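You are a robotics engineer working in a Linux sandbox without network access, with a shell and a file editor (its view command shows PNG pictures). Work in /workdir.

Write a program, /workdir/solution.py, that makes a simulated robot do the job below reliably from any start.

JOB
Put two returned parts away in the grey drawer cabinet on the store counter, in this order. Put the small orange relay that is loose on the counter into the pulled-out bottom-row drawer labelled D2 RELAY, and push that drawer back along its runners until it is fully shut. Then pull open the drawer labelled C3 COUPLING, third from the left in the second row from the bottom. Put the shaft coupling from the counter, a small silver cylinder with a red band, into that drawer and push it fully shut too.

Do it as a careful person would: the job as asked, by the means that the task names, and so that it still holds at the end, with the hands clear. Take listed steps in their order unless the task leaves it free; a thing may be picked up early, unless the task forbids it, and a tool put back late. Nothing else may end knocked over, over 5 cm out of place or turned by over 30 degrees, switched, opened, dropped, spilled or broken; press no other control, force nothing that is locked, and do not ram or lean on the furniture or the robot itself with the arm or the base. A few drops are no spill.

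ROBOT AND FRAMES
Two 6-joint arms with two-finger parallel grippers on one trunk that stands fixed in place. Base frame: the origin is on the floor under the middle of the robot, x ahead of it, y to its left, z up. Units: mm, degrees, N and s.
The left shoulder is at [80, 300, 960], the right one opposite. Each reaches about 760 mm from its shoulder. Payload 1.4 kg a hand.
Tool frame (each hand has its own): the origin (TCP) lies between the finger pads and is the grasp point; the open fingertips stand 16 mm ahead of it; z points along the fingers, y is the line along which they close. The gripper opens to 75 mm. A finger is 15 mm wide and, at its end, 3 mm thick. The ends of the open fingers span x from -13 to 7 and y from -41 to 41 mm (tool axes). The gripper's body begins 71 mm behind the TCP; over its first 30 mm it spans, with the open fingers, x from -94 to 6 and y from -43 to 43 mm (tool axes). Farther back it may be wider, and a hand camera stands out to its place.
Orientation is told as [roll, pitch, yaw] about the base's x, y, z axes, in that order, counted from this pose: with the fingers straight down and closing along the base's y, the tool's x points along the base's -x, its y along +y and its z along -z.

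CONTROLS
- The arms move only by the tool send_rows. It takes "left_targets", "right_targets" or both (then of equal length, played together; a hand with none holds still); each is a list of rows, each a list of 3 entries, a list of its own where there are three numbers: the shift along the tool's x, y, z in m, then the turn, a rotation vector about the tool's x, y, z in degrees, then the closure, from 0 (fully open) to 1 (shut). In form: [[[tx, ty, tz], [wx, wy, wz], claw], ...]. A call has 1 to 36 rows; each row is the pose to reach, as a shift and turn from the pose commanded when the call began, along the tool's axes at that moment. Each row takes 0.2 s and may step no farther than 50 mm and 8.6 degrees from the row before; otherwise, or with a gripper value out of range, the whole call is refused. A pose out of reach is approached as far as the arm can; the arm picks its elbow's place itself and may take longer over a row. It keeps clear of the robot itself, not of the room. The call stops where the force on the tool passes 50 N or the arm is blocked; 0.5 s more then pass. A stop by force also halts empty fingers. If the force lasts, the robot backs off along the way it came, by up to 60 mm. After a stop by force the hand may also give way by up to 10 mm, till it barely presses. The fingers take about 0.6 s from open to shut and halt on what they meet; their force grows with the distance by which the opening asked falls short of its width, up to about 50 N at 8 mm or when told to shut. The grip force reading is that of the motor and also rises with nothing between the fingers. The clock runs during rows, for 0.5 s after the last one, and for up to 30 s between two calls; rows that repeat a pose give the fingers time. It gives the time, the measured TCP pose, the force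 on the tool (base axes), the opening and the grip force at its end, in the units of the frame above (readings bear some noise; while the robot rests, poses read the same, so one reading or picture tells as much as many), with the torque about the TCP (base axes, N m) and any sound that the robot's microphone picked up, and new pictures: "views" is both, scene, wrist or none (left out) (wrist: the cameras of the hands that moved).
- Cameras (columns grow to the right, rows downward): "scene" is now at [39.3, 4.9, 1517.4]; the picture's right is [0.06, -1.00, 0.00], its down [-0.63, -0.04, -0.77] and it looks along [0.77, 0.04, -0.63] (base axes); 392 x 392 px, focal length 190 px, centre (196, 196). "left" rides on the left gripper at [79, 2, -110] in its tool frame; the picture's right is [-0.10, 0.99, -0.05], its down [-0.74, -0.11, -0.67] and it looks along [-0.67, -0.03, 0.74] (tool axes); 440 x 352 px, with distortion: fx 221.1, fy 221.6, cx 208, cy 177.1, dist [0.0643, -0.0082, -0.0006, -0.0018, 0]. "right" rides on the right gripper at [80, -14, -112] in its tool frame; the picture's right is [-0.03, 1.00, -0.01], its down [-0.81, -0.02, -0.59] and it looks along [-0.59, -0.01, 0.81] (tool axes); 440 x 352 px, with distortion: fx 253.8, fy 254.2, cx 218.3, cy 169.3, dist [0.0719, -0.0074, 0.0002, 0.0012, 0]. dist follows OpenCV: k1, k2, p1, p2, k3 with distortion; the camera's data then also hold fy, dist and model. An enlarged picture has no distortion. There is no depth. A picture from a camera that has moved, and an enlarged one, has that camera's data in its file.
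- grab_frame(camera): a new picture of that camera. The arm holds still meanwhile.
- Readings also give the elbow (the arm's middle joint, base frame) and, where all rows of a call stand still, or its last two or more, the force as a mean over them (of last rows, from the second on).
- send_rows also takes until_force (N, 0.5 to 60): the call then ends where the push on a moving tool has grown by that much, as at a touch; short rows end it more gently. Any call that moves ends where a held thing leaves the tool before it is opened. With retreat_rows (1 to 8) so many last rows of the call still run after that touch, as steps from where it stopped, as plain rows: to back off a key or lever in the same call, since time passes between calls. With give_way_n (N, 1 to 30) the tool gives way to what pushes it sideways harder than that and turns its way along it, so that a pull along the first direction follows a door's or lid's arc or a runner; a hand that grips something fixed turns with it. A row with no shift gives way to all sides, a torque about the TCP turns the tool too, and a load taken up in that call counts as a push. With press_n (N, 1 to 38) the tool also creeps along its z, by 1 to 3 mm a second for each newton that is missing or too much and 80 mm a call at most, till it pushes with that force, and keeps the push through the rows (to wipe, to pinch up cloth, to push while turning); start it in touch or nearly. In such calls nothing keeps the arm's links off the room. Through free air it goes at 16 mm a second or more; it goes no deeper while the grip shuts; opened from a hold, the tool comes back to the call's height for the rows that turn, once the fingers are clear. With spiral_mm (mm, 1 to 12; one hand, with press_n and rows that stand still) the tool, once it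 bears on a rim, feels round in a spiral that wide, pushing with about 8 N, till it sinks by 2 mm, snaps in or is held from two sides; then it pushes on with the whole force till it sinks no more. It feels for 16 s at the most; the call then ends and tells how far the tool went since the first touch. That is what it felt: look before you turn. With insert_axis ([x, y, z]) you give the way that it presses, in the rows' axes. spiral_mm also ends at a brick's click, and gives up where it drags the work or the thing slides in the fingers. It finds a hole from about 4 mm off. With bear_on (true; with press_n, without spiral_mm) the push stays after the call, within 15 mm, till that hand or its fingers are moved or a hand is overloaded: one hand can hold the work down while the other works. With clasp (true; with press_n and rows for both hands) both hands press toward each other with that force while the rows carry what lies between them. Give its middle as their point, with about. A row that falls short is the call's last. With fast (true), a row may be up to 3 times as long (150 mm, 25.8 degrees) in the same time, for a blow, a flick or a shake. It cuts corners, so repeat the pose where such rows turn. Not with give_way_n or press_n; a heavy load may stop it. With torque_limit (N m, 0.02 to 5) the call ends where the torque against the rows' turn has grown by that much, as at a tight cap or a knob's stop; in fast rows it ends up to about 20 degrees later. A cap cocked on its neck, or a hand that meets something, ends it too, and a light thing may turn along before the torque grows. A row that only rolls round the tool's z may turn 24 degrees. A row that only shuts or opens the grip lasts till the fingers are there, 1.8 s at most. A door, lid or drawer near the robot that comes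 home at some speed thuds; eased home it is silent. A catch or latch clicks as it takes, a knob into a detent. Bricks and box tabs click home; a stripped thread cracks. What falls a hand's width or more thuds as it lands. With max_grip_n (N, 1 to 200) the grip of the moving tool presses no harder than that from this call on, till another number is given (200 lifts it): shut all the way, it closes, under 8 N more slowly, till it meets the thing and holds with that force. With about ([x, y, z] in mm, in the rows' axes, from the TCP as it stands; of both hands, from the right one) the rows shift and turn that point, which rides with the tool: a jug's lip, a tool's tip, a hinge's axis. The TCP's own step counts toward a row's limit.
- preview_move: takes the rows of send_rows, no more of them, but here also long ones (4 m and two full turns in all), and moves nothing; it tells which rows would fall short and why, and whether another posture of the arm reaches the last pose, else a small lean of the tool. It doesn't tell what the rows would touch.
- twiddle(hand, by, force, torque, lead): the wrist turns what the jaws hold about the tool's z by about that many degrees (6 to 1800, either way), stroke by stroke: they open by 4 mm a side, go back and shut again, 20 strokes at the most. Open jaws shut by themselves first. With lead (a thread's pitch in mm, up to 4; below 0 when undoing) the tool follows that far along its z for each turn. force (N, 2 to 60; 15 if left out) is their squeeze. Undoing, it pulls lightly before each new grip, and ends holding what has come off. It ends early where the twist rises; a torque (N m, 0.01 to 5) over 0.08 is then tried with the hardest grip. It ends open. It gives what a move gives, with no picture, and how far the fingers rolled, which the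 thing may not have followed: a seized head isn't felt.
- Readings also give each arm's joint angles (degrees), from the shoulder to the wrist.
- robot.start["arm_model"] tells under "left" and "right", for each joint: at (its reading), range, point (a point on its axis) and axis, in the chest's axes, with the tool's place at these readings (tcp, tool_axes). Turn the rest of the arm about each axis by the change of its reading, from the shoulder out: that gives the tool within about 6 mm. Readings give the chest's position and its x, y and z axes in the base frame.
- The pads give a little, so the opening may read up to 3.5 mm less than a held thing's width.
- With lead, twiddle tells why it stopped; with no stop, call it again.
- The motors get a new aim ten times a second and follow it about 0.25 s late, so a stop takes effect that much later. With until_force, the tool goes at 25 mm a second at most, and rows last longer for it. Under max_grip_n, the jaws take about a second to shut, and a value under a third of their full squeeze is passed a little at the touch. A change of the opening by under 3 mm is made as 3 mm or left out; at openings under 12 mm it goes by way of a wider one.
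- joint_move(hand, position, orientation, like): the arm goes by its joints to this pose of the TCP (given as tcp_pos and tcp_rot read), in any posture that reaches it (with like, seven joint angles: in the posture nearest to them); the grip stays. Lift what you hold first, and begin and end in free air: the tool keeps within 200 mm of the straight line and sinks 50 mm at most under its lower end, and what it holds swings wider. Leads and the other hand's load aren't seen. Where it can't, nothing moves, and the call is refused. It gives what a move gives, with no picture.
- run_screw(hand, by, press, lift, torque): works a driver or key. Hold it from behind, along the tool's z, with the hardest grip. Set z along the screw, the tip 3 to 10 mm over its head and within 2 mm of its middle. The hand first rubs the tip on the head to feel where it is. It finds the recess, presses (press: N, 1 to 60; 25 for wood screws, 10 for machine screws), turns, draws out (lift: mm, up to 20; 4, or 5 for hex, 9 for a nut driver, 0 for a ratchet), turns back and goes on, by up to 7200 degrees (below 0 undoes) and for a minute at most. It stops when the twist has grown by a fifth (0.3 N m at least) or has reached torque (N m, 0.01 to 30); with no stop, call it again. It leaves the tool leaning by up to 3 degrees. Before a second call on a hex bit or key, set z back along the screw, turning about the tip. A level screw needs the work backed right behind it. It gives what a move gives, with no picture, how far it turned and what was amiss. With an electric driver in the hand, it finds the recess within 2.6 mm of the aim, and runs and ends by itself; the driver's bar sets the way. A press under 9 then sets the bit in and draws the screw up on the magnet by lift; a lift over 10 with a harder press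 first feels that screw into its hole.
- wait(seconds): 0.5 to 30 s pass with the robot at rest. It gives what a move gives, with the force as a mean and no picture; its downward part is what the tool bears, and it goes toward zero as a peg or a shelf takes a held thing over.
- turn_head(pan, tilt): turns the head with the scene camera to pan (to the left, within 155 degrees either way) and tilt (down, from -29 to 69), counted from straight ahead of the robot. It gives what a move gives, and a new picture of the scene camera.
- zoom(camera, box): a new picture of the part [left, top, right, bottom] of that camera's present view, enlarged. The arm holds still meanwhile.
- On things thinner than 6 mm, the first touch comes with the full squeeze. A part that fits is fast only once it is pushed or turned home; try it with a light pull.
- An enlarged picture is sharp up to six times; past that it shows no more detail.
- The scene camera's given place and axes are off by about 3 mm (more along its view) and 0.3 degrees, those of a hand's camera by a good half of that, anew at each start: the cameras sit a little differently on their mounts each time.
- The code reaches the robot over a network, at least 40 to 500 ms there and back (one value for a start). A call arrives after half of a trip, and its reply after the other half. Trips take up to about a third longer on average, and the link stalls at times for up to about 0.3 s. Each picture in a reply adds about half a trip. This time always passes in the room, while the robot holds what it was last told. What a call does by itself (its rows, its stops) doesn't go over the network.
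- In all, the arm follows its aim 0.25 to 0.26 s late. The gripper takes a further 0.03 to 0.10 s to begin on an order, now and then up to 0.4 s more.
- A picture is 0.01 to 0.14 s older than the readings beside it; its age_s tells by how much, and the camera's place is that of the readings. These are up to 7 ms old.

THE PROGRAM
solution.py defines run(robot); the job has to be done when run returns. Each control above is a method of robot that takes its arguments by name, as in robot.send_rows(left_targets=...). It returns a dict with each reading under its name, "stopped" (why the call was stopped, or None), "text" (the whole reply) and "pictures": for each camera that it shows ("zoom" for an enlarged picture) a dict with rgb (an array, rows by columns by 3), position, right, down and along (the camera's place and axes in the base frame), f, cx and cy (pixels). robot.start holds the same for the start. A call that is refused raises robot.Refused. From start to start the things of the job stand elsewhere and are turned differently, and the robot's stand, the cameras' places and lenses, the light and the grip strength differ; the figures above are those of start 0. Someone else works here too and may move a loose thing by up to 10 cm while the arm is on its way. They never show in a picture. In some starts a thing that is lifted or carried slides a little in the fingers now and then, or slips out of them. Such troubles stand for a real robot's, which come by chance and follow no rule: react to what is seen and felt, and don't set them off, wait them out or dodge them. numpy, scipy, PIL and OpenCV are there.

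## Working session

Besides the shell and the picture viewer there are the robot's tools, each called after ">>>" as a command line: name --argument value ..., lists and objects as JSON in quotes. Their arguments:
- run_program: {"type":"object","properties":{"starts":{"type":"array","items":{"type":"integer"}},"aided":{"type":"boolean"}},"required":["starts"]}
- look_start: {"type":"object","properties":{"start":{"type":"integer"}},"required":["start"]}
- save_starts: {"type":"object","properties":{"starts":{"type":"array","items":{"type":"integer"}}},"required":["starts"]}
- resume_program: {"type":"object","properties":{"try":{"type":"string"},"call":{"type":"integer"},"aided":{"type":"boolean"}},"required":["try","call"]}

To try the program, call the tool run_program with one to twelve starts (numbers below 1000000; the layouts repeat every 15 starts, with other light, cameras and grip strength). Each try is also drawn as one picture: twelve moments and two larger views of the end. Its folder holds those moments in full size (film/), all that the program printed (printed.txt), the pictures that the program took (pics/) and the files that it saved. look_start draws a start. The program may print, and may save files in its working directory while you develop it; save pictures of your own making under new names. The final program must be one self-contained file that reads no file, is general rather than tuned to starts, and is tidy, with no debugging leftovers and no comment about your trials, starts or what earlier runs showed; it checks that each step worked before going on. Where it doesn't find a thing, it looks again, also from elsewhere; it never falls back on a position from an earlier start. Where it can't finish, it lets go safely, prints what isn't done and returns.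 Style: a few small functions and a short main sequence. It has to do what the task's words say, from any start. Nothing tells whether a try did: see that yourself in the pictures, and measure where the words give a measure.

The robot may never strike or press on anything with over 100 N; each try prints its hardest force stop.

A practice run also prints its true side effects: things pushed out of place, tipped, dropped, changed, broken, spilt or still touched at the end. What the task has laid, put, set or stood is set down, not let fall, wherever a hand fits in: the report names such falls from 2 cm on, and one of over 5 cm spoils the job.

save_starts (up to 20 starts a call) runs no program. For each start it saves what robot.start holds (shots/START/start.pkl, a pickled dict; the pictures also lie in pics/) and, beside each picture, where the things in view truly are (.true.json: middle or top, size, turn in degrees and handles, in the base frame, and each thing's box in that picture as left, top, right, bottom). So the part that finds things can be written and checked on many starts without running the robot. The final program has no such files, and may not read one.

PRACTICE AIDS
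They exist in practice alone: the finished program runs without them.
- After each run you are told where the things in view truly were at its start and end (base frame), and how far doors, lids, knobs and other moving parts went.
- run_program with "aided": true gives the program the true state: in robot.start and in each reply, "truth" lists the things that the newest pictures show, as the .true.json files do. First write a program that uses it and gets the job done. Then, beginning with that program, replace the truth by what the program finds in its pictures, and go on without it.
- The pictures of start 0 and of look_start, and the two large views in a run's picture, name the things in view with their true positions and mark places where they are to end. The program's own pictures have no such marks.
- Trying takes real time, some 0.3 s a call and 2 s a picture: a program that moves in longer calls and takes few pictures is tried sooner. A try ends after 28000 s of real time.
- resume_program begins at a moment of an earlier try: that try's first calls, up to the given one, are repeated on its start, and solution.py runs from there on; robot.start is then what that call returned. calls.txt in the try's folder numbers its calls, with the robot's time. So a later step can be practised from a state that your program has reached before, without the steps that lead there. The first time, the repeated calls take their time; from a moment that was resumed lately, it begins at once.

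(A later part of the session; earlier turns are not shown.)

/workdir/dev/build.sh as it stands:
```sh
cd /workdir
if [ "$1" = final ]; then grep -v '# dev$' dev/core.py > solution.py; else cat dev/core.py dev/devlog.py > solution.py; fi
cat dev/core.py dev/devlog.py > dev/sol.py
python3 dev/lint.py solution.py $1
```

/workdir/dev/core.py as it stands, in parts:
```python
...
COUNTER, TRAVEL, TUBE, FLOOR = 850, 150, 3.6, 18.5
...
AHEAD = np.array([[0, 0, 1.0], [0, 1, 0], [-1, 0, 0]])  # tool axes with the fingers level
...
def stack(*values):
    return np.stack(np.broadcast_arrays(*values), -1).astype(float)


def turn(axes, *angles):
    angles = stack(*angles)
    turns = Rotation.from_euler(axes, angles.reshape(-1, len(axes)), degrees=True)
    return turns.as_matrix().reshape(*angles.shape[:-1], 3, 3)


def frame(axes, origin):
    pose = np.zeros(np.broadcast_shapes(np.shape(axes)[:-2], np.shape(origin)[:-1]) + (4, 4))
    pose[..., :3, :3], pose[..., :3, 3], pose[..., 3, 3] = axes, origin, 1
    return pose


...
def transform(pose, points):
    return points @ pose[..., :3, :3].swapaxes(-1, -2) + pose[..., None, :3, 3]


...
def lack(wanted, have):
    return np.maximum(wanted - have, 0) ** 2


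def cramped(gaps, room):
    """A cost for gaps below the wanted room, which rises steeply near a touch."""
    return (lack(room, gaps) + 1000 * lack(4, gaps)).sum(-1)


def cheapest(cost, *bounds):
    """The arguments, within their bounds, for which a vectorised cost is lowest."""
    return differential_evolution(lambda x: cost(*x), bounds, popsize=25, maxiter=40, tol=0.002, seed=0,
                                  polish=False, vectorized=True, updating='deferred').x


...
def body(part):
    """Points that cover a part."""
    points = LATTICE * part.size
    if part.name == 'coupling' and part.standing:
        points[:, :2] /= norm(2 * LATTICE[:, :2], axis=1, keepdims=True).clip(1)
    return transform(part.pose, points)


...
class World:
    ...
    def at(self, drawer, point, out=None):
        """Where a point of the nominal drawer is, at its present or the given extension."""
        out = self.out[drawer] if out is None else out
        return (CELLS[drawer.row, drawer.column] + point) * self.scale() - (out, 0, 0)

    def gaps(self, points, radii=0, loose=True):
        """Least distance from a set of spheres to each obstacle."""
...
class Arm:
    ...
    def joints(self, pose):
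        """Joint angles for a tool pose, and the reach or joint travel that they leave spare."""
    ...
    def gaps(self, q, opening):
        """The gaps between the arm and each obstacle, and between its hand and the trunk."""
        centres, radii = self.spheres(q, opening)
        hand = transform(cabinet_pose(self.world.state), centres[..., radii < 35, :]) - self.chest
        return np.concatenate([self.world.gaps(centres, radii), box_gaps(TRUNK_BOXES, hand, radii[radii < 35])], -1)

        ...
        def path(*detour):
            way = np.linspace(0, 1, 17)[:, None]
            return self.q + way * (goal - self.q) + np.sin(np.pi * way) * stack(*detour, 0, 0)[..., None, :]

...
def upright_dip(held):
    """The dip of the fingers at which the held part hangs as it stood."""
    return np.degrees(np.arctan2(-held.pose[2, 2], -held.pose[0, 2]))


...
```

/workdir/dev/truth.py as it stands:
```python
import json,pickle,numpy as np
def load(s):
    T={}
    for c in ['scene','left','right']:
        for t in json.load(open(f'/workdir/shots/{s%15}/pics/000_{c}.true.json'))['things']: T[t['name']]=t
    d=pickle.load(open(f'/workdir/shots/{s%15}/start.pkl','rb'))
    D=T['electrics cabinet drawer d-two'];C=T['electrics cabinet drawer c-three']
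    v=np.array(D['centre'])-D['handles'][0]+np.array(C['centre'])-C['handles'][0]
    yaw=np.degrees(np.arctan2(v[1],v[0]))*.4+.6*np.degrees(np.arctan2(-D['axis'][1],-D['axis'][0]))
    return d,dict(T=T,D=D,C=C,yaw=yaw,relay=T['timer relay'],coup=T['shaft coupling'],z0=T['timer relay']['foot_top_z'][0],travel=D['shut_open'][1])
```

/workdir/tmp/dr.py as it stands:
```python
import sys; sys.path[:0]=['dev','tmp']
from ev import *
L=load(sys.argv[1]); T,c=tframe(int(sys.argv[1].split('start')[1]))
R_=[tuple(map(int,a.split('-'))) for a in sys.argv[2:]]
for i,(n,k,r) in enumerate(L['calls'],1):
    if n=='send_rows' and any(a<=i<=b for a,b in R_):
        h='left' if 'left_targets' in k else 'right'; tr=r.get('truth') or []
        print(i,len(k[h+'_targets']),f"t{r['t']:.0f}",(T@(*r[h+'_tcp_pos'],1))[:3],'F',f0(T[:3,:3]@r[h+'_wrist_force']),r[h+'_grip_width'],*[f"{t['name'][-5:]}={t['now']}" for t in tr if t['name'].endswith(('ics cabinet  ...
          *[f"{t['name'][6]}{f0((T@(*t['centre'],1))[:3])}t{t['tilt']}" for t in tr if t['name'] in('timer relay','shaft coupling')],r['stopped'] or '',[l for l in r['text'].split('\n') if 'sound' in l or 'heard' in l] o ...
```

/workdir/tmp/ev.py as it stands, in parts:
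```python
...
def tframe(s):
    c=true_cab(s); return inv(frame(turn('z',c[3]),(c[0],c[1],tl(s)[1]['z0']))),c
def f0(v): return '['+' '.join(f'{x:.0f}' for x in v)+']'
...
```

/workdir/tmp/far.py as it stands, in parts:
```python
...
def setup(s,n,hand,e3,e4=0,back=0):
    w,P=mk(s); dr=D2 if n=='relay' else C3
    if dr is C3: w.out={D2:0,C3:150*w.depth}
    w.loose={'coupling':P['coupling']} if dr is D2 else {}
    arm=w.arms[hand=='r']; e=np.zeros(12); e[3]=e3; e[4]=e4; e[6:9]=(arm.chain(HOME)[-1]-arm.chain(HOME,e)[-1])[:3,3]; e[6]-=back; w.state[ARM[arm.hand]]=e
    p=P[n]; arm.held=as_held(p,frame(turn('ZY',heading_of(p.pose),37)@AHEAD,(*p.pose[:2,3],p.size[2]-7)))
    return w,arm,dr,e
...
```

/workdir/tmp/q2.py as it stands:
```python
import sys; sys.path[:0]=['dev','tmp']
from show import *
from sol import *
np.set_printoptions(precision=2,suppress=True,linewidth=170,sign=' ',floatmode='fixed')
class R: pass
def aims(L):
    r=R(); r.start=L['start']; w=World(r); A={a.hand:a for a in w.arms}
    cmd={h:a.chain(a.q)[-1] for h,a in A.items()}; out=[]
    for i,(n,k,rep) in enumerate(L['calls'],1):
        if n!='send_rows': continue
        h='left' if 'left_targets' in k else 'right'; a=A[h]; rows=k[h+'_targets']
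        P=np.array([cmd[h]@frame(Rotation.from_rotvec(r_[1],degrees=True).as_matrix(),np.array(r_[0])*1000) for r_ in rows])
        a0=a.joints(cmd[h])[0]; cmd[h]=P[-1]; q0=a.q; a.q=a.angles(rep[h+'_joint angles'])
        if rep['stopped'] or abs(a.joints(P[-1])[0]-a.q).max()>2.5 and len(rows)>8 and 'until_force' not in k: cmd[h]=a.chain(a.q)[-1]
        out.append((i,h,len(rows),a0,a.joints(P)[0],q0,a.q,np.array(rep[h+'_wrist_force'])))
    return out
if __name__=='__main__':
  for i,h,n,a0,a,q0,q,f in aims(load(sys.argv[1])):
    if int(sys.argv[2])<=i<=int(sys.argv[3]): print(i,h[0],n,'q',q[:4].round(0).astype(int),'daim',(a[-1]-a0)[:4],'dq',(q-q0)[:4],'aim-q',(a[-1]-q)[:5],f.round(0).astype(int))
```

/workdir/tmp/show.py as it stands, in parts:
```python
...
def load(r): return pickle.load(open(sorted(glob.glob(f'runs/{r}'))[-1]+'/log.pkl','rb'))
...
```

>>> run_program --starts '[102,124,131]' --aided true

```text
start 102: the program ran to its end; ended at 554 s after 264 calls; force stops 0; side effects: none; picture: runs/019_start102/film.png
truly, at the start (base frame, mm): timer relay middle [391.0, -51.0, 810.0], turned -9.0 degrees; electrics cabinet drawer d-two middle [606.0, -34.0, 833.0], slid to 137.3 (shut 0.0, open 149.0); electrics cabinet drawer c-three middle [728.0, -196.0, 934.0], slid to 0.0 (shut 0.0, open 149.0); shaft coupling middle [511.0, -153.0, 810.0], turned -6.0 degrees; issue card middle [445.0, 264.0, 793.0], turned -92.0 degrees; pre-inked stamp middle [543.0, 443.0, 825.0], turned -96.0 degrees; plug-in relay middle [604.0, -64.0, 828.0], turned -11.0 degrees; electrics cabinet drawer c-four middle [713.0, -344.0, 934.0], slid to 0.0 (shut 0.0, open 149.0); electrics cabinet drawer d-four middle [713.0, -344.0, 833.0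], slid to 0.0 (shut 0.0, open 149.0); electrics cabinet drawer d-three middle [728.0, -196.0, 833.0], slid to 0.0 (shut 0.0, open 149.0); electrics cabinet drawer b-four middle [713.0, -344.0, 1035.0], slid to 0.0 (shut 0.0, open 149.0); camera cable middle [603.0, -584.0, 797.0]; plug-in relay middle [611.0, -4.0, 828.0], turned -10.0 degrees; electrics cabinet drawer b-three middle [728.0, -196.0, 1035.0], slid to 0.0 (shut 0.0, open 149.0); fittings cabinet drawer c-four middle [786.0, 301.0, 937.0], slid to 0.0 (shut 0.0, open 141.0); fittings cabinet drawer d-four middle [786.0, 301.0, 834.0], slid to 0.0 (shut 0.0, open 141.0)
truly, at the end (base frame, mm): timer relay middle [766.0, -57.0, 823.0], turned 174.0 degrees; electrics cabinet drawer d-two middle [742.0, -47.0, 833.0], slid to -0.0 (shut 0.0, open 149.0); electrics cabinet drawer c-three middle [728.0, -196.0, 934.0], slid to -0.0 (shut 0.0, open 149.0); issue card middle [445.0, 264.0, 793.0], turned -92.0 degrees; pre-inked stamp middle [543.0, 443.0, 825.0], turned -96.0 degrees; electrics cabinet drawer a-four middle [713.0, -344.0, 1136.0], slid to 0.0 (shut 0.0, open 149.0)
truly, parts that move: electrics cabinet drawer d-two slides from 0 (shut) to 149 (open) mm: 137.3 at the start, -0 to 137.3 on the way, -0 at the end; electrics cabinet drawer c-three slides from 0 (shut) to 149 (open) mm: 0 at the start, 0 to 148.8 on the way, -0 at the end; electrics cabinet drawer c-four slides from 0 (shut) to 149 (open) mm: 0 at the start, 0 to 0 on the way, 0 at the end; electrics cabinet drawer d-four slides from 0 (shut) to 149 (open) mm: 0 at the start, 0 to 0 on the way, 0 at the end; electrics cabinet drawer d-three slides from 0 (shut) to 149 (open) mm: 0 at the start, 0 to 0 on the way, 0 at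 the end; electrics cabinet drawer b-four slides from 0 (shut) to 149 (open) mm: 0 at the start, 0 to 0 on the way, 0 at the end; electrics cabinet drawer b-three slides from 0 (shut) to 149 (open) mm: 0 at the start, 0 to 0 on the way, 0 at the end; fittings cabinet drawer c-four slides from 0 (shut) to 141 (open) mm: 0 at the start, 0 to 0 on the way, 0 at the end
Trying again: TEST toppled.
Trying again: the relay is no longer where it was seen.
Trying again: TEST toppled.

start 124: the program ran to its end; ended at 512 s after 223 calls; force stops 0; side effects: timer relay was let fall 4 cm into its place; shaft coupling was let fall 4 cm into its place; picture: runs/019_start124/film.png
truly, at the start (base frame, mm): timer relay middle [419.0, -115.0, 895.0], turned 81.0 degrees; electrics cabinet drawer d-two middle [714.0, -30.0, 922.0], slid to 143.7 (shut 0.0, open 144.0); electrics cabinet drawer c-three middle [865.0, -189.0, 1038.0], slid to 0.0 (shut 0.0, open 144.0); shaft coupling middle [438.0, -174.0, 896.0], turned 12.0 degrees; issue card middle [461.0, 270.0, 876.0], turned -84.0 degrees; pre-inked stamp middle [402.0, 475.0, 912.0], turned -88.0 degrees
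truly, at the end (base frame, mm): timer relay middle [905.0, -47.0, 910.0], turned -67.0 degrees; electrics cabinet drawer d-two middle [858.0, -24.0, 922.0], slid to -0.0 (shut 0.0, open 144.0); electrics cabinet drawer c-three middle [865.0, -189.0, 1038.0], slid to -0.0 (shut 0.0, open 144.0); shaft coupling middle [920.0, -226.0, 1028.0], turned -98.0 degrees; pre-inked stamp middle [402.0, 475.0, 912.0], turned -88.0 degrees; issue card middle [461.0, 270.0, 876.0], turned -84.0 degrees
truly, parts that move: electrics cabinet drawer d-two slides from 0 (shut) to 144 (open) mm: 143.7 at the start, -0 to 143.7 on the way, -0 at the end; electrics cabinet drawer c-three slides from 0 (shut) to 144 (open) mm: 0 at the start, 0 to 143.7 on the way, -0 at the end; electrics cabinet drawer b-three slides from 0 (shut) to 144 (open) mm: 0 at the start, 0 to 0 on the way, 0 at the end; electrics cabinet drawer b-two slides from 0 (shut) to 144 (open) mm: 0 at the start, 0 to 0 on the way, 0 at the end; electrics cabinet drawer c-two slides from 0 (shut) to 144 (open) mm: 0 at the start, 0 to 0 on the way, 0 at the end; electrics cabinet drawer a-three slides from 0 (shut) to 144 (open) mm: 0 at the start, 0 to 0 on the way, 0 at the end; electrics cabinet drawer a-two slides from 0 (shut) to 144 (open) mm: 0 at the start, 0 to 0 on the way, 0 at the end; electrics cabinet drawer d-three slides from 0 (shut) to 144 (open) mm: 0 at the start, 0 to 0 on the way, 0 at the end
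Trying again: TEST toppled.
Trying again: the relay is no longer where it was seen.
Trying again: TEST toppled.

start 131: the program ran to its end; ended at 606 s after 277 calls; force stops 0; side effects: coupling was dropped, not set down; timer relay was let fall 2 cm into its place; shaft coupling was let fall 17 cm into its place; picture: runs/019_start131/film.png
truly, at the start (base frame, mm): timer relay middle [466.0, 99.0, 915.0], turned 14.0 degrees; electrics cabinet drawer d-two middle [684.0, 166.0, 942.0], slid to 144.6 (shut 0.0, open 148.0); electrics cabinet drawer c-three middle [845.0, 36.0, 1060.0], slid to 0.0 (shut 0.0, open 148.0); shaft coupling middle [565.0, -7.0, 913.0], turned -13.0 degrees; issue card middle [409.0, 420.0, 896.0], turned -79.0 degrees; pre-inked stamp middle [477.0, 641.0, 932.0], turned -83.0 degrees
truly, at the end (base frame, mm): electrics cabinet drawer d-two middle [828.0, 183.0, 942.0], slid to -0.0 (shut 0.0, open 148.0); electrics cabinet drawer c-three middle [843.0, 35.0, 1060.0], slid to 2.2 (shut 0.0, open 148.0); shaft coupling middle [685.0, 207.0, 913.0], turned 129.0 degrees; issue card middle [409.0, 420.0, 896.0], turned -79.0 degrees; pre-inked stamp middle [477.0, 641.0, 932.0], turned -83.0 degrees
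truly, parts that move: electrics cabinet drawer d-two slides from 0 (shut) to 148 (open) mm: 144.6 at the start, -0 to 144.6 on the way, -0 at the end; electrics cabinet drawer c-three slides from 0 (shut) to 148 (open) mm: 0 at the start, 0 to 147.9 on the way, 2.2 at the end; electrics cabinet drawer b-one slides from 0 (shut) to 148 (open) mm: 0 at the start, 0 to 0 on the way, 0 at the end; electrics cabinet drawer b-two slides from 0 (shut) to 148 (open) mm: 0 at the start, 0 to 0 on the way, 0 at the end; electrics cabinet drawer c-one slides from 0 (shut) to 148 (open) mm: 0 at the start, 0 to 0 on the way, 0 at the end; electrics cabinet drawer c-two slides from 0 (shut) to 148 (open) mm: 0 at the start, 0 to 0 on the way, 0 at the end; electrics cabinet drawer a-one slides from 0 (shut) to 148 (open) mm: -0 at the start, -0 to -0 on the way, -0 at the end; electrics cabinet drawer a-two slides from 0 (shut) to 148 (open) mm: 0 at the start, 0 to 0 on the way, 0 at the end
Trying again: TEST toppled.
Trying again: the fingers did not close on the relay.
Trying again: TEST toppled.
Trying again: the hand is held up on its way.
Trying again: the hand is held up on its way.
Trying again: the hand is held up on its way.
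Trying again: the hand is held up on its way.
Stopped, as the coupling is still on the counter. Not done: put the coupling into C3, shut C3.
```

```bash
cd /workdir && export OMP_NUM_THREADS=1 && sh dev/build.sh; grep -v "refine\|look\|^[0-9]* move\|nudge\|travel" runs/019_start131/notes.txt | cut -c1-170 | sed -n 1,90p
```

```text
unused local slack in release
14 grid 44 14.90
20 out D2 146.47 0.68
22 lost [1.8 7.5 1.8 2.3] [-12.0 -4.4 -5.0 -3.5 -0.4 0.0 1.000 4.4 5.0 11.0 0.4 0.0]
26 out D2 144.94 0.68
30 part 1.38 relay [-270.7 -40.9 19.4] 7.33 [28.5 23.1 38.7] True
30 part 1.71 coupling [-185.2 -158.8 18.4] 20.00 [31.6 35.0 36.9] True
34 sight [1.6 0.3 0.890]
34 grasp [-0.0 -0.3 1.6] [-270.7 -40.9 31.7] [0.780 0.1 -0.6] [-33.8 20.3 14.7 18.8 33.7 -35.3]
37 gripped 22.30
55 SETBACK TEST toppled
57 out D2 143.28 0.67
61 part 2.15 relay [-254.7 -63.8 14.3] 44.41 [39.8 22.5 28.5] False
61 part 1.95 coupling [-184.9 -158.5 18.4] 20.00 [31.6 34.7 36.8] True
65 sight [11.8 -15.5 -0.2]
65 grasp [0.0 0.0 0.0] [-254.7 -63.8 21.5] [0.6 -0.6 -0.6] [-22.5 19.4 21.6 0.793 -14.3 8.7]
68 gripped 0.00
71 SETBACK the fingers did not close on the relay
73 out D2 143.15 0.68
77 part 2.07 relay [-227.6 -112.1 14.2] 43.22 [39.8 22.3 28.4] False
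77 part 1.83 coupling [-184.6 -158.4 18.4] 70.00 [31.6 34.9 36.8] True
81 sight [4.3 -3.1 -4.5]
81 grasp [0.0 0.0 0.0] [-227.6 -112.1 21.4] [0.6 -0.6 -0.6] [-26.0 29.0 7.4 5.1 -12.7 7.5]
84 gripped 39.20
86 release [128.4 2.3 -20.0 28.2 27.1] [29965.5 433.7 535.0] [68.6 44.2 18.2 16.0 13.6] [4.0 4.1 4.9 4.9 5.2] [18, 20, 22, 6, 17]
88 sight [3.4 0.3 -6.5]
88 inhand [0.0 0.0 0.0]
93 letgo 39.20
101 part 119.40 relay [-181.9 -158.2 5.9] 80.81 [29.8 8.2 11.7] False
101 part 2.23 coupling [-184.0 -157.9 18.4] 110.00 [31.5 35.1 36.8] True
110 part 119.51 relay [-182.2 -158.0 5.7] 82.64 [30.1 7.7 11.4] False
110 part 3.53 coupling [-184.5 -157.7 18.4] 20.00 [31.5 34.8 36.7] True
111 out D2 133.26 0.69
111 slide D2 0 [5.9 0.0 -0.3 3.2] [-16.5 35.0 30.8 -55.7 21.2 -92.8] 50.39 [-10.6 55.3 -9.8 -35.6 15.4 -92.1] 51.76
119 handle 7.90
128 out D2 0.12 0.71
130 lost [2.0 9.6 10.1 2.5] [-7.5 3.6 5.0 -0.5 -0.4 0.0 0.0 -0.4 0.0 6.0 2.8 5.0]
134 out C3 0.00 0.70
134 slide C3 149.46 [0.0 -1.6 -0.3 2.6] [-24.0 65.9 -53.0 -8.8 27.2 -90.3] 7.97 [-33.6 33.1 6.7 -35.7 36.8 -90.3] 55.46
142 handle 7.60
149 out C3 147.68 0.71
153 part 116.48 relay [-181.7 -158.2 5.9] 80.82 [29.5 8.4 11.8] False
153 part 1.64 coupling [-183.8 -157.9 18.4] 70.00 [31.5 34.8 36.7] True
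157 sight [-0.5 -4.2 3.4]
157 grasp [-2.1 -3.1 -0.5] [-183.8 -157.9 29.7] [0.7 -0.5 -0.6] [-30.0 41.1 -14.6 14.5 -0.2 -1.8]
163 gripped 32.40
181 SETBACK TEST toppled
183 out C3 147.85 0.72
187 part 38.72 relay [-253.1 -123.7 14.8] 174.87 [22.5 12.6 29.5] True
187 part 4.86 coupling [-251.6 -123.9 15.9] 84.37 [36.6 35.8 31.7] False
191 grasp 0 [-251.6 -123.9 24.7] [-0.1 -0.796 -0.6] [-20.4 42.6 -21.0 45.9 -50.0 55.7]
194 gripped 32.80
196 release [135.3 44.1 -32.0 3.2 41.3] [85622.4 213337.9 64015.4] [42.3 24.9 3.6 3.7 3.7] [-1.158 0.2 4.4 7.4 9.0] [18, 20, 23, 25, 1]
198 inhand None
209 SETBACK the hand is held up on its way
209 release [135.3 44.1 -32.0 3.2 41.2] [86790.9 199710.3 63899.7] [42.2 24.8 3.5 3.5 3.6] [-1.117 0.2 4.4 7.4 8.9] [18, 20, 23, 25, 1]
211 inhand None
223 SETBACK the hand is held up on its way
223 release [135.4 44.1 -31.6 3.4 40.6] [86796.9 203088.7 63893.8] [42.3 24.9 3.5 3.6 3.7] [-1.058 0.1 4.5 7.5 8.9] [18, 20, 23, 25, 1]
225 inhand None
237 SETBACK the hand is held up on its way
237 release [135.2 44.1 -31.7 3.1 41.7] [86461.8 196597.8 64416.8] [42.2 24.9 3.6 3.7 3.8] [-1.130 0.1 4.4 7.4 9.0] [18, 20, 23, 25, 1]
239 inhand None
251 SETBACK the hand is held up on its way
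251 release [135.2 44.1 -32.2 3.2 40.9] [86470.4 204700.7 64409.2] [42.2 24.8 3.5 3.6 3.7] [-1.187 0.2 4.3 7.2 9.0] [18, 20, 23, 25, 1]
253 inhand None
269 letgo 32.80
277 part 108.40 relay [-33.1 41.8 4.5] 99.89 [30.3 11.5 9.0] False
277 part 2.81 coupling [-39.9 40.6 18.4] 20.00 [31.5 35.6 36.8] True
277 cpu 195.57
```

View /workdir/runs/019_start131/film.png

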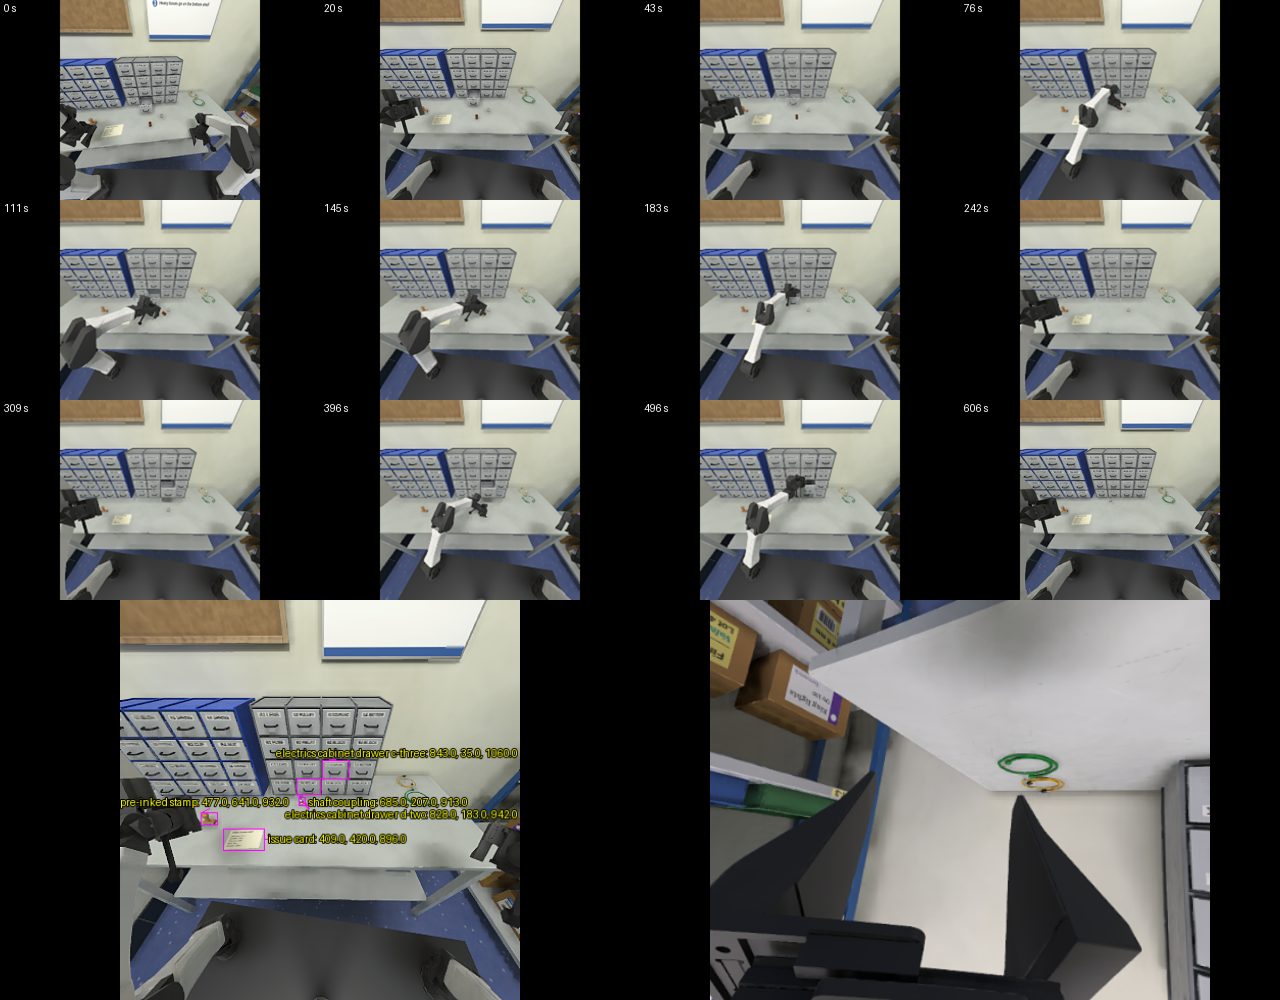

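```bash
cd /workdir && export OMP_NUM_THREADS=1 && python3 tmp/dr.py 019_start131 196-209 | cut -c1-150; cat > tmp/far2.py <<'E'
import sys; sys.path[:0]=['dev','tmp']
from far import *
def plan2(arm, drawer, roll, lo):
    opening = np.ptp(body(arm.held)[:, 1]) + 6
    (entry, _, rim), floor = arm.world.at(drawer, (80, 0, 111)), arm.world.at(drawer, (0, 0, FLOOR))[2]
    def carrying(held, x, y, z, heading, dip, roll):
        axes = turn('ZYX', heading, dip, roll) @ AHEAD
        return frame(axes, stack(x, y, z - (axes[..., 2, :] @ body(held).T).min(-1)))
    def poses(x, y, heading, dip, fall, roll):
        x, y, _ = arm.world.at(drawer, stack(x, y, 0)).T
        for height, back in ((rim - floor + 22, 1), (80, 0.5), (50, 0), (fall / 2 + 25, 0), (fall, 0)):
            flatter = dip - 0.15 * (height - fall)
            yield carrying(arm.held, x + back * np.minimum(entry - x, 0), y, floor + height, heading, flatter, roll)
    def cost(x, y, heading, dip, fall, roll):
        way = list(poses(x, y, heading, dip, fall, roll))
        costs = [arm.cost(pose, opening, 9) for pose in way]
        landing = transform(way[-1], body(arm.held)) * (1, 1, 0) + (0, 0, floor + 20)
        return (np.max(costs, 0) + np.mean(costs, 0) + cramped(arm.world.gaps(landing), 4) / 5
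                + 3 * fall + lack(fall, 13) + 0.2 * (dip - upright_dip(arm.held)) ** 2+.2*roll**2)
    b=cheapest(cost, (128, 160), sorted((10 * arm.side, 55 * arm.side)), (-50, 50), (lo, 35), (5, 45), roll)
    q,sp=arm.joints(np.array(list(poses(*b)))); g=arm.gaps(q,opening).min(0)
    return f'{f0(b)} c{cost(*b[:,None])[0]:.0f} g{np.sort(g)[:2].round(1)} s{sp.min():.1f}'
def one(a):
    w,arm,dr,e=setup(*a)
    return f'{a} '+' | '.join(plan2(arm,dr,*k) for k in (((0,.01),3),((0,.01),-12),((-45,45),-12)))
if __name__=='__main__':
    from multiprocessing import Pool
    A=[(11,'coupling','l',-4,2,b) for b in (0,5,10,15,20,30)]+[(3,'coupling','r',0,0,b) for b in (0,20,30,40)]+[(4,'coupling','r',0,0,0),(7,'coupling','r',0,0,0)]
    print('\n'.join(Pool(2).map(one,A,1)))
E
time python3 tmp/far2.py
```

```text
196 8 t400 [-242.0  -64.9   79.6] F [-1 -1 -4] 32.8 d-two=-0.0 three=147.9 r[137 5 35]t90 c[-246 -71 76]t91  
197 29 t420 [ -52.8 -104.1  254.6] F [-1 1 1] 32.8 d-two=-0.0 three=147.9 r[137 5 35]t90 c[-65 -106 269]t46  
199 4 t422 [ -52.7 -103.9  257.8] F [-1 0 -3] 32.8 d-two=-0.0 three=147.9 r[137 5 35]t90 c[-65 -106 271]t46  
200 1 t423 [ -53.2 -105.0  265.8] F [1 -0 -3] 32.8 d-two=-0.0 three=147.9 r[137 5 35]t90 c[-66 -107 279]t45  
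201 19 t428 [  -0.8 -100.3  237.7] F [-9 4 2] 32.8 d-two=-0.0 three=107.9 r[137 5 35]t90 c[-3 -107 246]t50  
202 1 t429 [  0.1 -99.9 237.7] F [4 -1 7] 32.8 d-two=-0.0 three=107.2 r[137 5 35]t90 c[-3 -106 246]t50  
203 1 t429 [   1.2 -101.0  237.3] F [0 0 7] 32.8 d-two=-0.0 three=106.0 r[137 5 35]t90 c[-2 -106 247]t49  
204 1 t430 [   0.6 -102.8  236.7] F [-11 5 3] 32.8 d-two=-0.0 three=105.5 r[137 5 35]t90 c[-1 -106 247]t49  
205 1 t431 [   1.5 -102.8  236.6] F [-11 5 5] 32.8 d-two=-0.0 three=104.5 r[137 5 35]t90 c[-0 -105 248]t49  
206 1 t432 [   2.4 -103.3  236.6] F [-11 6 6] 32.8 d-two=-0.0 three=103.9 r[137 5 35]t90 c[-0 -105 248]t48  
207 1 t433 [   3.1 -103.4  236.2] F [-9 5 6] 32.8 d-two=-0.0 three=103.1 r[137 5 35]t90 c[1 -105 249]t48  
208 30 t439 [ -51.8 -104.6  251.7] F [6 -2 0] 32.8 d-two=-0.0 three=104.7 r[137 5 35]t90 c[-64 -108 265]t47  
209 1 t440 [ -54.1 -104.2  259.5] F [-0 1 -2] 32.8 d-two=-0.0 three=104.7 r[137 5 35]t90 c[-66 -107 274]t46  
(11, 'coupling', 'l', -4, 2, 0) [136 44 -26 5 39 0] c5713 g[2.7 4.0] s3.8 | [136 44 -26 5 39 0] c5750 g[2.6 4.7] s3.8 | [140 40 -31 1 43 -7] c1415 g[3.8 4.1] s5.6
(11, 'coupling', 'l', -4, 2, 5) [135 43 -30 3 39 0] c14591 g[1.4 3.9] s3.7 | [134 43 -29 3 39 0] c14514 g[1.4 4.1] s3.8 | [136 51 -35 -2 45 -14] c2808 g[3.5 3.8] s10.8
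(11, 'coupling', 'l', -4, 2, 10) [128 55 -36 3 43 0] c22463 g[1.0 2.2] s4.3 | [136 43 -29 0 42 0] c24062 g[-0.1  3.6] s3.9 | [137 51 -37 -3 45 -13] c2948 g[3.7 3.8] s6.4
(11, 'coupling', 'l', -4, 2, 15) [128 55 -38 3 28 0] c50613 g[-1.5  0.1] s3.9 | [135 50 -36 -4 44 0] c32413 g[-0.5  0.7] s7.8 | [133 51 -38 -4 45 -13] c3036 g[3.8 3.9] s6.0
(11, 'coupling', 'l', -4, 2, 20) [129 55 -37 3 17 0] c59537 g[-1.8 -0.6] s3.3 | [135 51 -35 -4 44 0] c33739 g[-0.5  0.4] s4.4 | [131 51 -38 -5 45 -14] c4980 g[3.3 3.4] s5.1
(11, 'coupling', 'l', -4, 2, 30) [128 55 -24 3 14 0] c343637 g[-4.5 -3.3] s1.1 | [131 53 -40 -10 44 0] c47907 g[-0.8 -0.7] s4.0 | [129 54 -36 -8 45 -20] c14848 g[1.7 3.9] s4.7
(3, 'coupling', 'r', 0, 0, 0) [138 -22 11 12 32 0] c678 g[4.0 4.0] s7.0 | [138 -24 10 12 33 0] c683 g[4.0 4.3] s7.0 | [136 -16 10 14 28 -10] c496 g[4.1 7.6] s7.1
(3, 'coupling', 'r', 0, 0, 20) [135 -41 4 6 41 0] c1608 g[3.8 4.1] s4.1 | [135 -41 4 6 41 0] c1576 g[3.8 3.8] s4.1 | [134 -40 2 5 42 -3] c1569 g[3.9 4.0] s4.8
(3, 'coupling', 'r', 0, 0, 30) [129 -42 1 3 44 0] c14775 g[2.4 2.8] s3.8 | [130 -42 2 2 45 0] c11805 g[2.8 3.1] s4.0 | [130 -42 2 2 45 1] c12403 g[2.4 3.1] s3.9
(3, 'coupling', 'r', 0, 0, 40) [128 -50 1 3 31 0] c944092 g[-7.4  0.2] s-3.1 | [128 -43 1 -3 45 0] c147843 g[-4.8  3.0] s2.8 | [128 -42 1 -3 45 -1] c148291 g[-4.8  3.5] s2.7
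(4, 'coupling', 'r', 0, 0, 0) [140 -26 11 13 29 0] c582 g[3.9 4.2] s6.5 | [140 -26 11 12 30 0] c570 g[4.1 4.1] s7.3 | [140 -34 8 13 29 -7] c565 g[4.1 4.3] s6.4
(7, 'coupling', 'r', 0, 0, 0) [135 -10 36 15 31 0] c574 g[4.2 4.2] s7.0 | [136 -11 37 15 31 0] c573 g[4.2 5.3] s7.6 | [137 -12 35 18 22 -13] c334 g[4.0 4.8] s6.7
real	0m54.699s
user	1m40.238s
sys	0m7.555s
```

```bash
cd /workdir && export OMP_NUM_THREADS=1 && ls runs/019_start124; grep -l "let fall" -r runs/019_start124 --include=*.txt; cat > tmp/falls.py <<'E'
import sys,glob; sys.path[:0]=['dev','tmp']
from ev import *
for d in sorted([d for a in sys.argv[1:] for d in glob.glob(f'runs/{a}_*/log.pkl')]):
    d=d[5:-8]; s=int(d.split('start')[1]); L=load(d); T,c=tframe(s); o=[]
    for i,txt,k,tr in L['notes']:
        if txt.startswith('grasp'): rel=None
        if txt.startswith('release'): rel=[float(x) for x in txt[9:txt.index(']')].split()]
        if txt.startswith('letgo') and rel:
            want=transform(k['goal'],k['held']).mean(0)
            P=[((T@(*t['centre'],1))[:3],t) for t in L['calls'][i-1][2].get('truth') or [] if t['name'] in('timer relay','shaft coupling')]
            if not P: continue
            p,t=min(P,key=lambda p:norm(p[0]-want))
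            if norm(p-want)>30: continue
            u=[x for x in L['calls'][i+1][2]['truth'] if x['name']==t['name']][0]
            a=np.radians(t['tilt']); low=p[2]-t['size'][2]/2*abs(np.cos(a))-t['size'][0]/2*np.sin(a)-(18.5+110*(t['name'][0]=='s'))*c[6]
            o.append(f"{t['name'][6]} plan {rel[-1]:.0f} centre drop {t['centre'][2]-u['centre'][2]:.0f} low {low:.0f} tilt {t['tilt']}->{u['tilt']}")
    print(d,f'L{s%15}',*o,sep=' | ')
E
python3 tmp/falls.py 015 017 019
```

```text
calls.txt
film
film.png
log.pkl
notes.txt
pics
printed.txt
solution.py
015_start11 | L11 | r plan 15 centre drop 7 low 6 tilt 10->0 | c plan 33 centre drop 37 low 31 tilt 32->0
015_start13 | L13 | r plan 15 centre drop 18 low 16 tilt 14->0 | c plan 18 centre drop 19 low 19 tilt 5->0
015_start14 | L14 | r plan 10 centre drop 14 low 13 tilt 6->0
015_start2 | L2 | r plan 20 centre drop 16 low 15 tilt 11->0 | c plan 16 centre drop 17 low 17 tilt 4->0
015_start8 | L8 | r plan 19 centre drop 15 low 14 tilt 9->0 | c plan 21 centre drop 19 low 18 tilt 8->0
015_start9 | L9 | r plan 15 centre drop 14 low 14 tilt 5->0 | c plan 12 centre drop 10 low 10 tilt 4->0
017_start100 | L10 | r plan 16 centre drop 16 low 16 tilt 5->0 | c plan 15 centre drop 18 low 18 tilt 2->0
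017_start102 | L12
017_start104 | L14 | r plan 11 centre drop 12 low 11 tilt 7->0 | c plan 14 centre drop 17 low 16 tilt 5->0
017_start105 | L0 | r plan 16 centre drop 17 low 14 tilt 11->0 | c plan 21 centre drop 27 low 20 tilt 18->90
017_start106 | L1 | r plan 15 centre drop 14 low 14 tilt 2->0 | c plan 19 centre drop 22 low 20 tilt 12->0
017_start108 | L3 | r plan 30 centre drop 27 low 24 tilt 26->0 | c plan 29 centre drop 33 low 29 tilt 22->0
017_start109 | L4 | r plan 32 centre drop 35 low 30 tilt 35->0 | c plan 34 centre drop 32 low 28 tilt 26->0
017_start110 | L5 | r plan 17 centre drop 17 low 16 tilt 3->0 | c plan 17 centre drop 19 low 17 tilt 6->0
017_start111 | L6 | r plan 18 centre drop 19 low 19 tilt 3->0 | c plan 20 centre drop 20 low 18 tilt 10->0
017_start112 | L7 | r plan 16 centre drop 15 low 14 tilt 6->0 | c plan 28 centre drop 29 low 25 tilt 22->0
017_start116 | L11 | r plan 18 centre drop 11 low 9 tilt 13->0 | c plan 28 centre drop 31 low 26 tilt 26->0
017_start14 | L14 | r plan 10 centre drop 11 low 10 tilt 6->0 | c plan 15 centre drop 16 low 15 tilt 6->0
019_start102 | L12 | r plan 19 centre drop 23 low 21 tilt 84->90 | c plan 16 centre drop 21 low 14 tilt 119->90
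019_start124 | L4 | r plan 39 centre drop 40 low 39 tilt 92->90 | c plan 44 centre drop 45 low 38 tilt 64->90
019_start131 | L11 | r plan 27 centre drop 26 low 26 tilt 90->90 | c plan 41 centre drop 178 low 34 tilt 58->180
```

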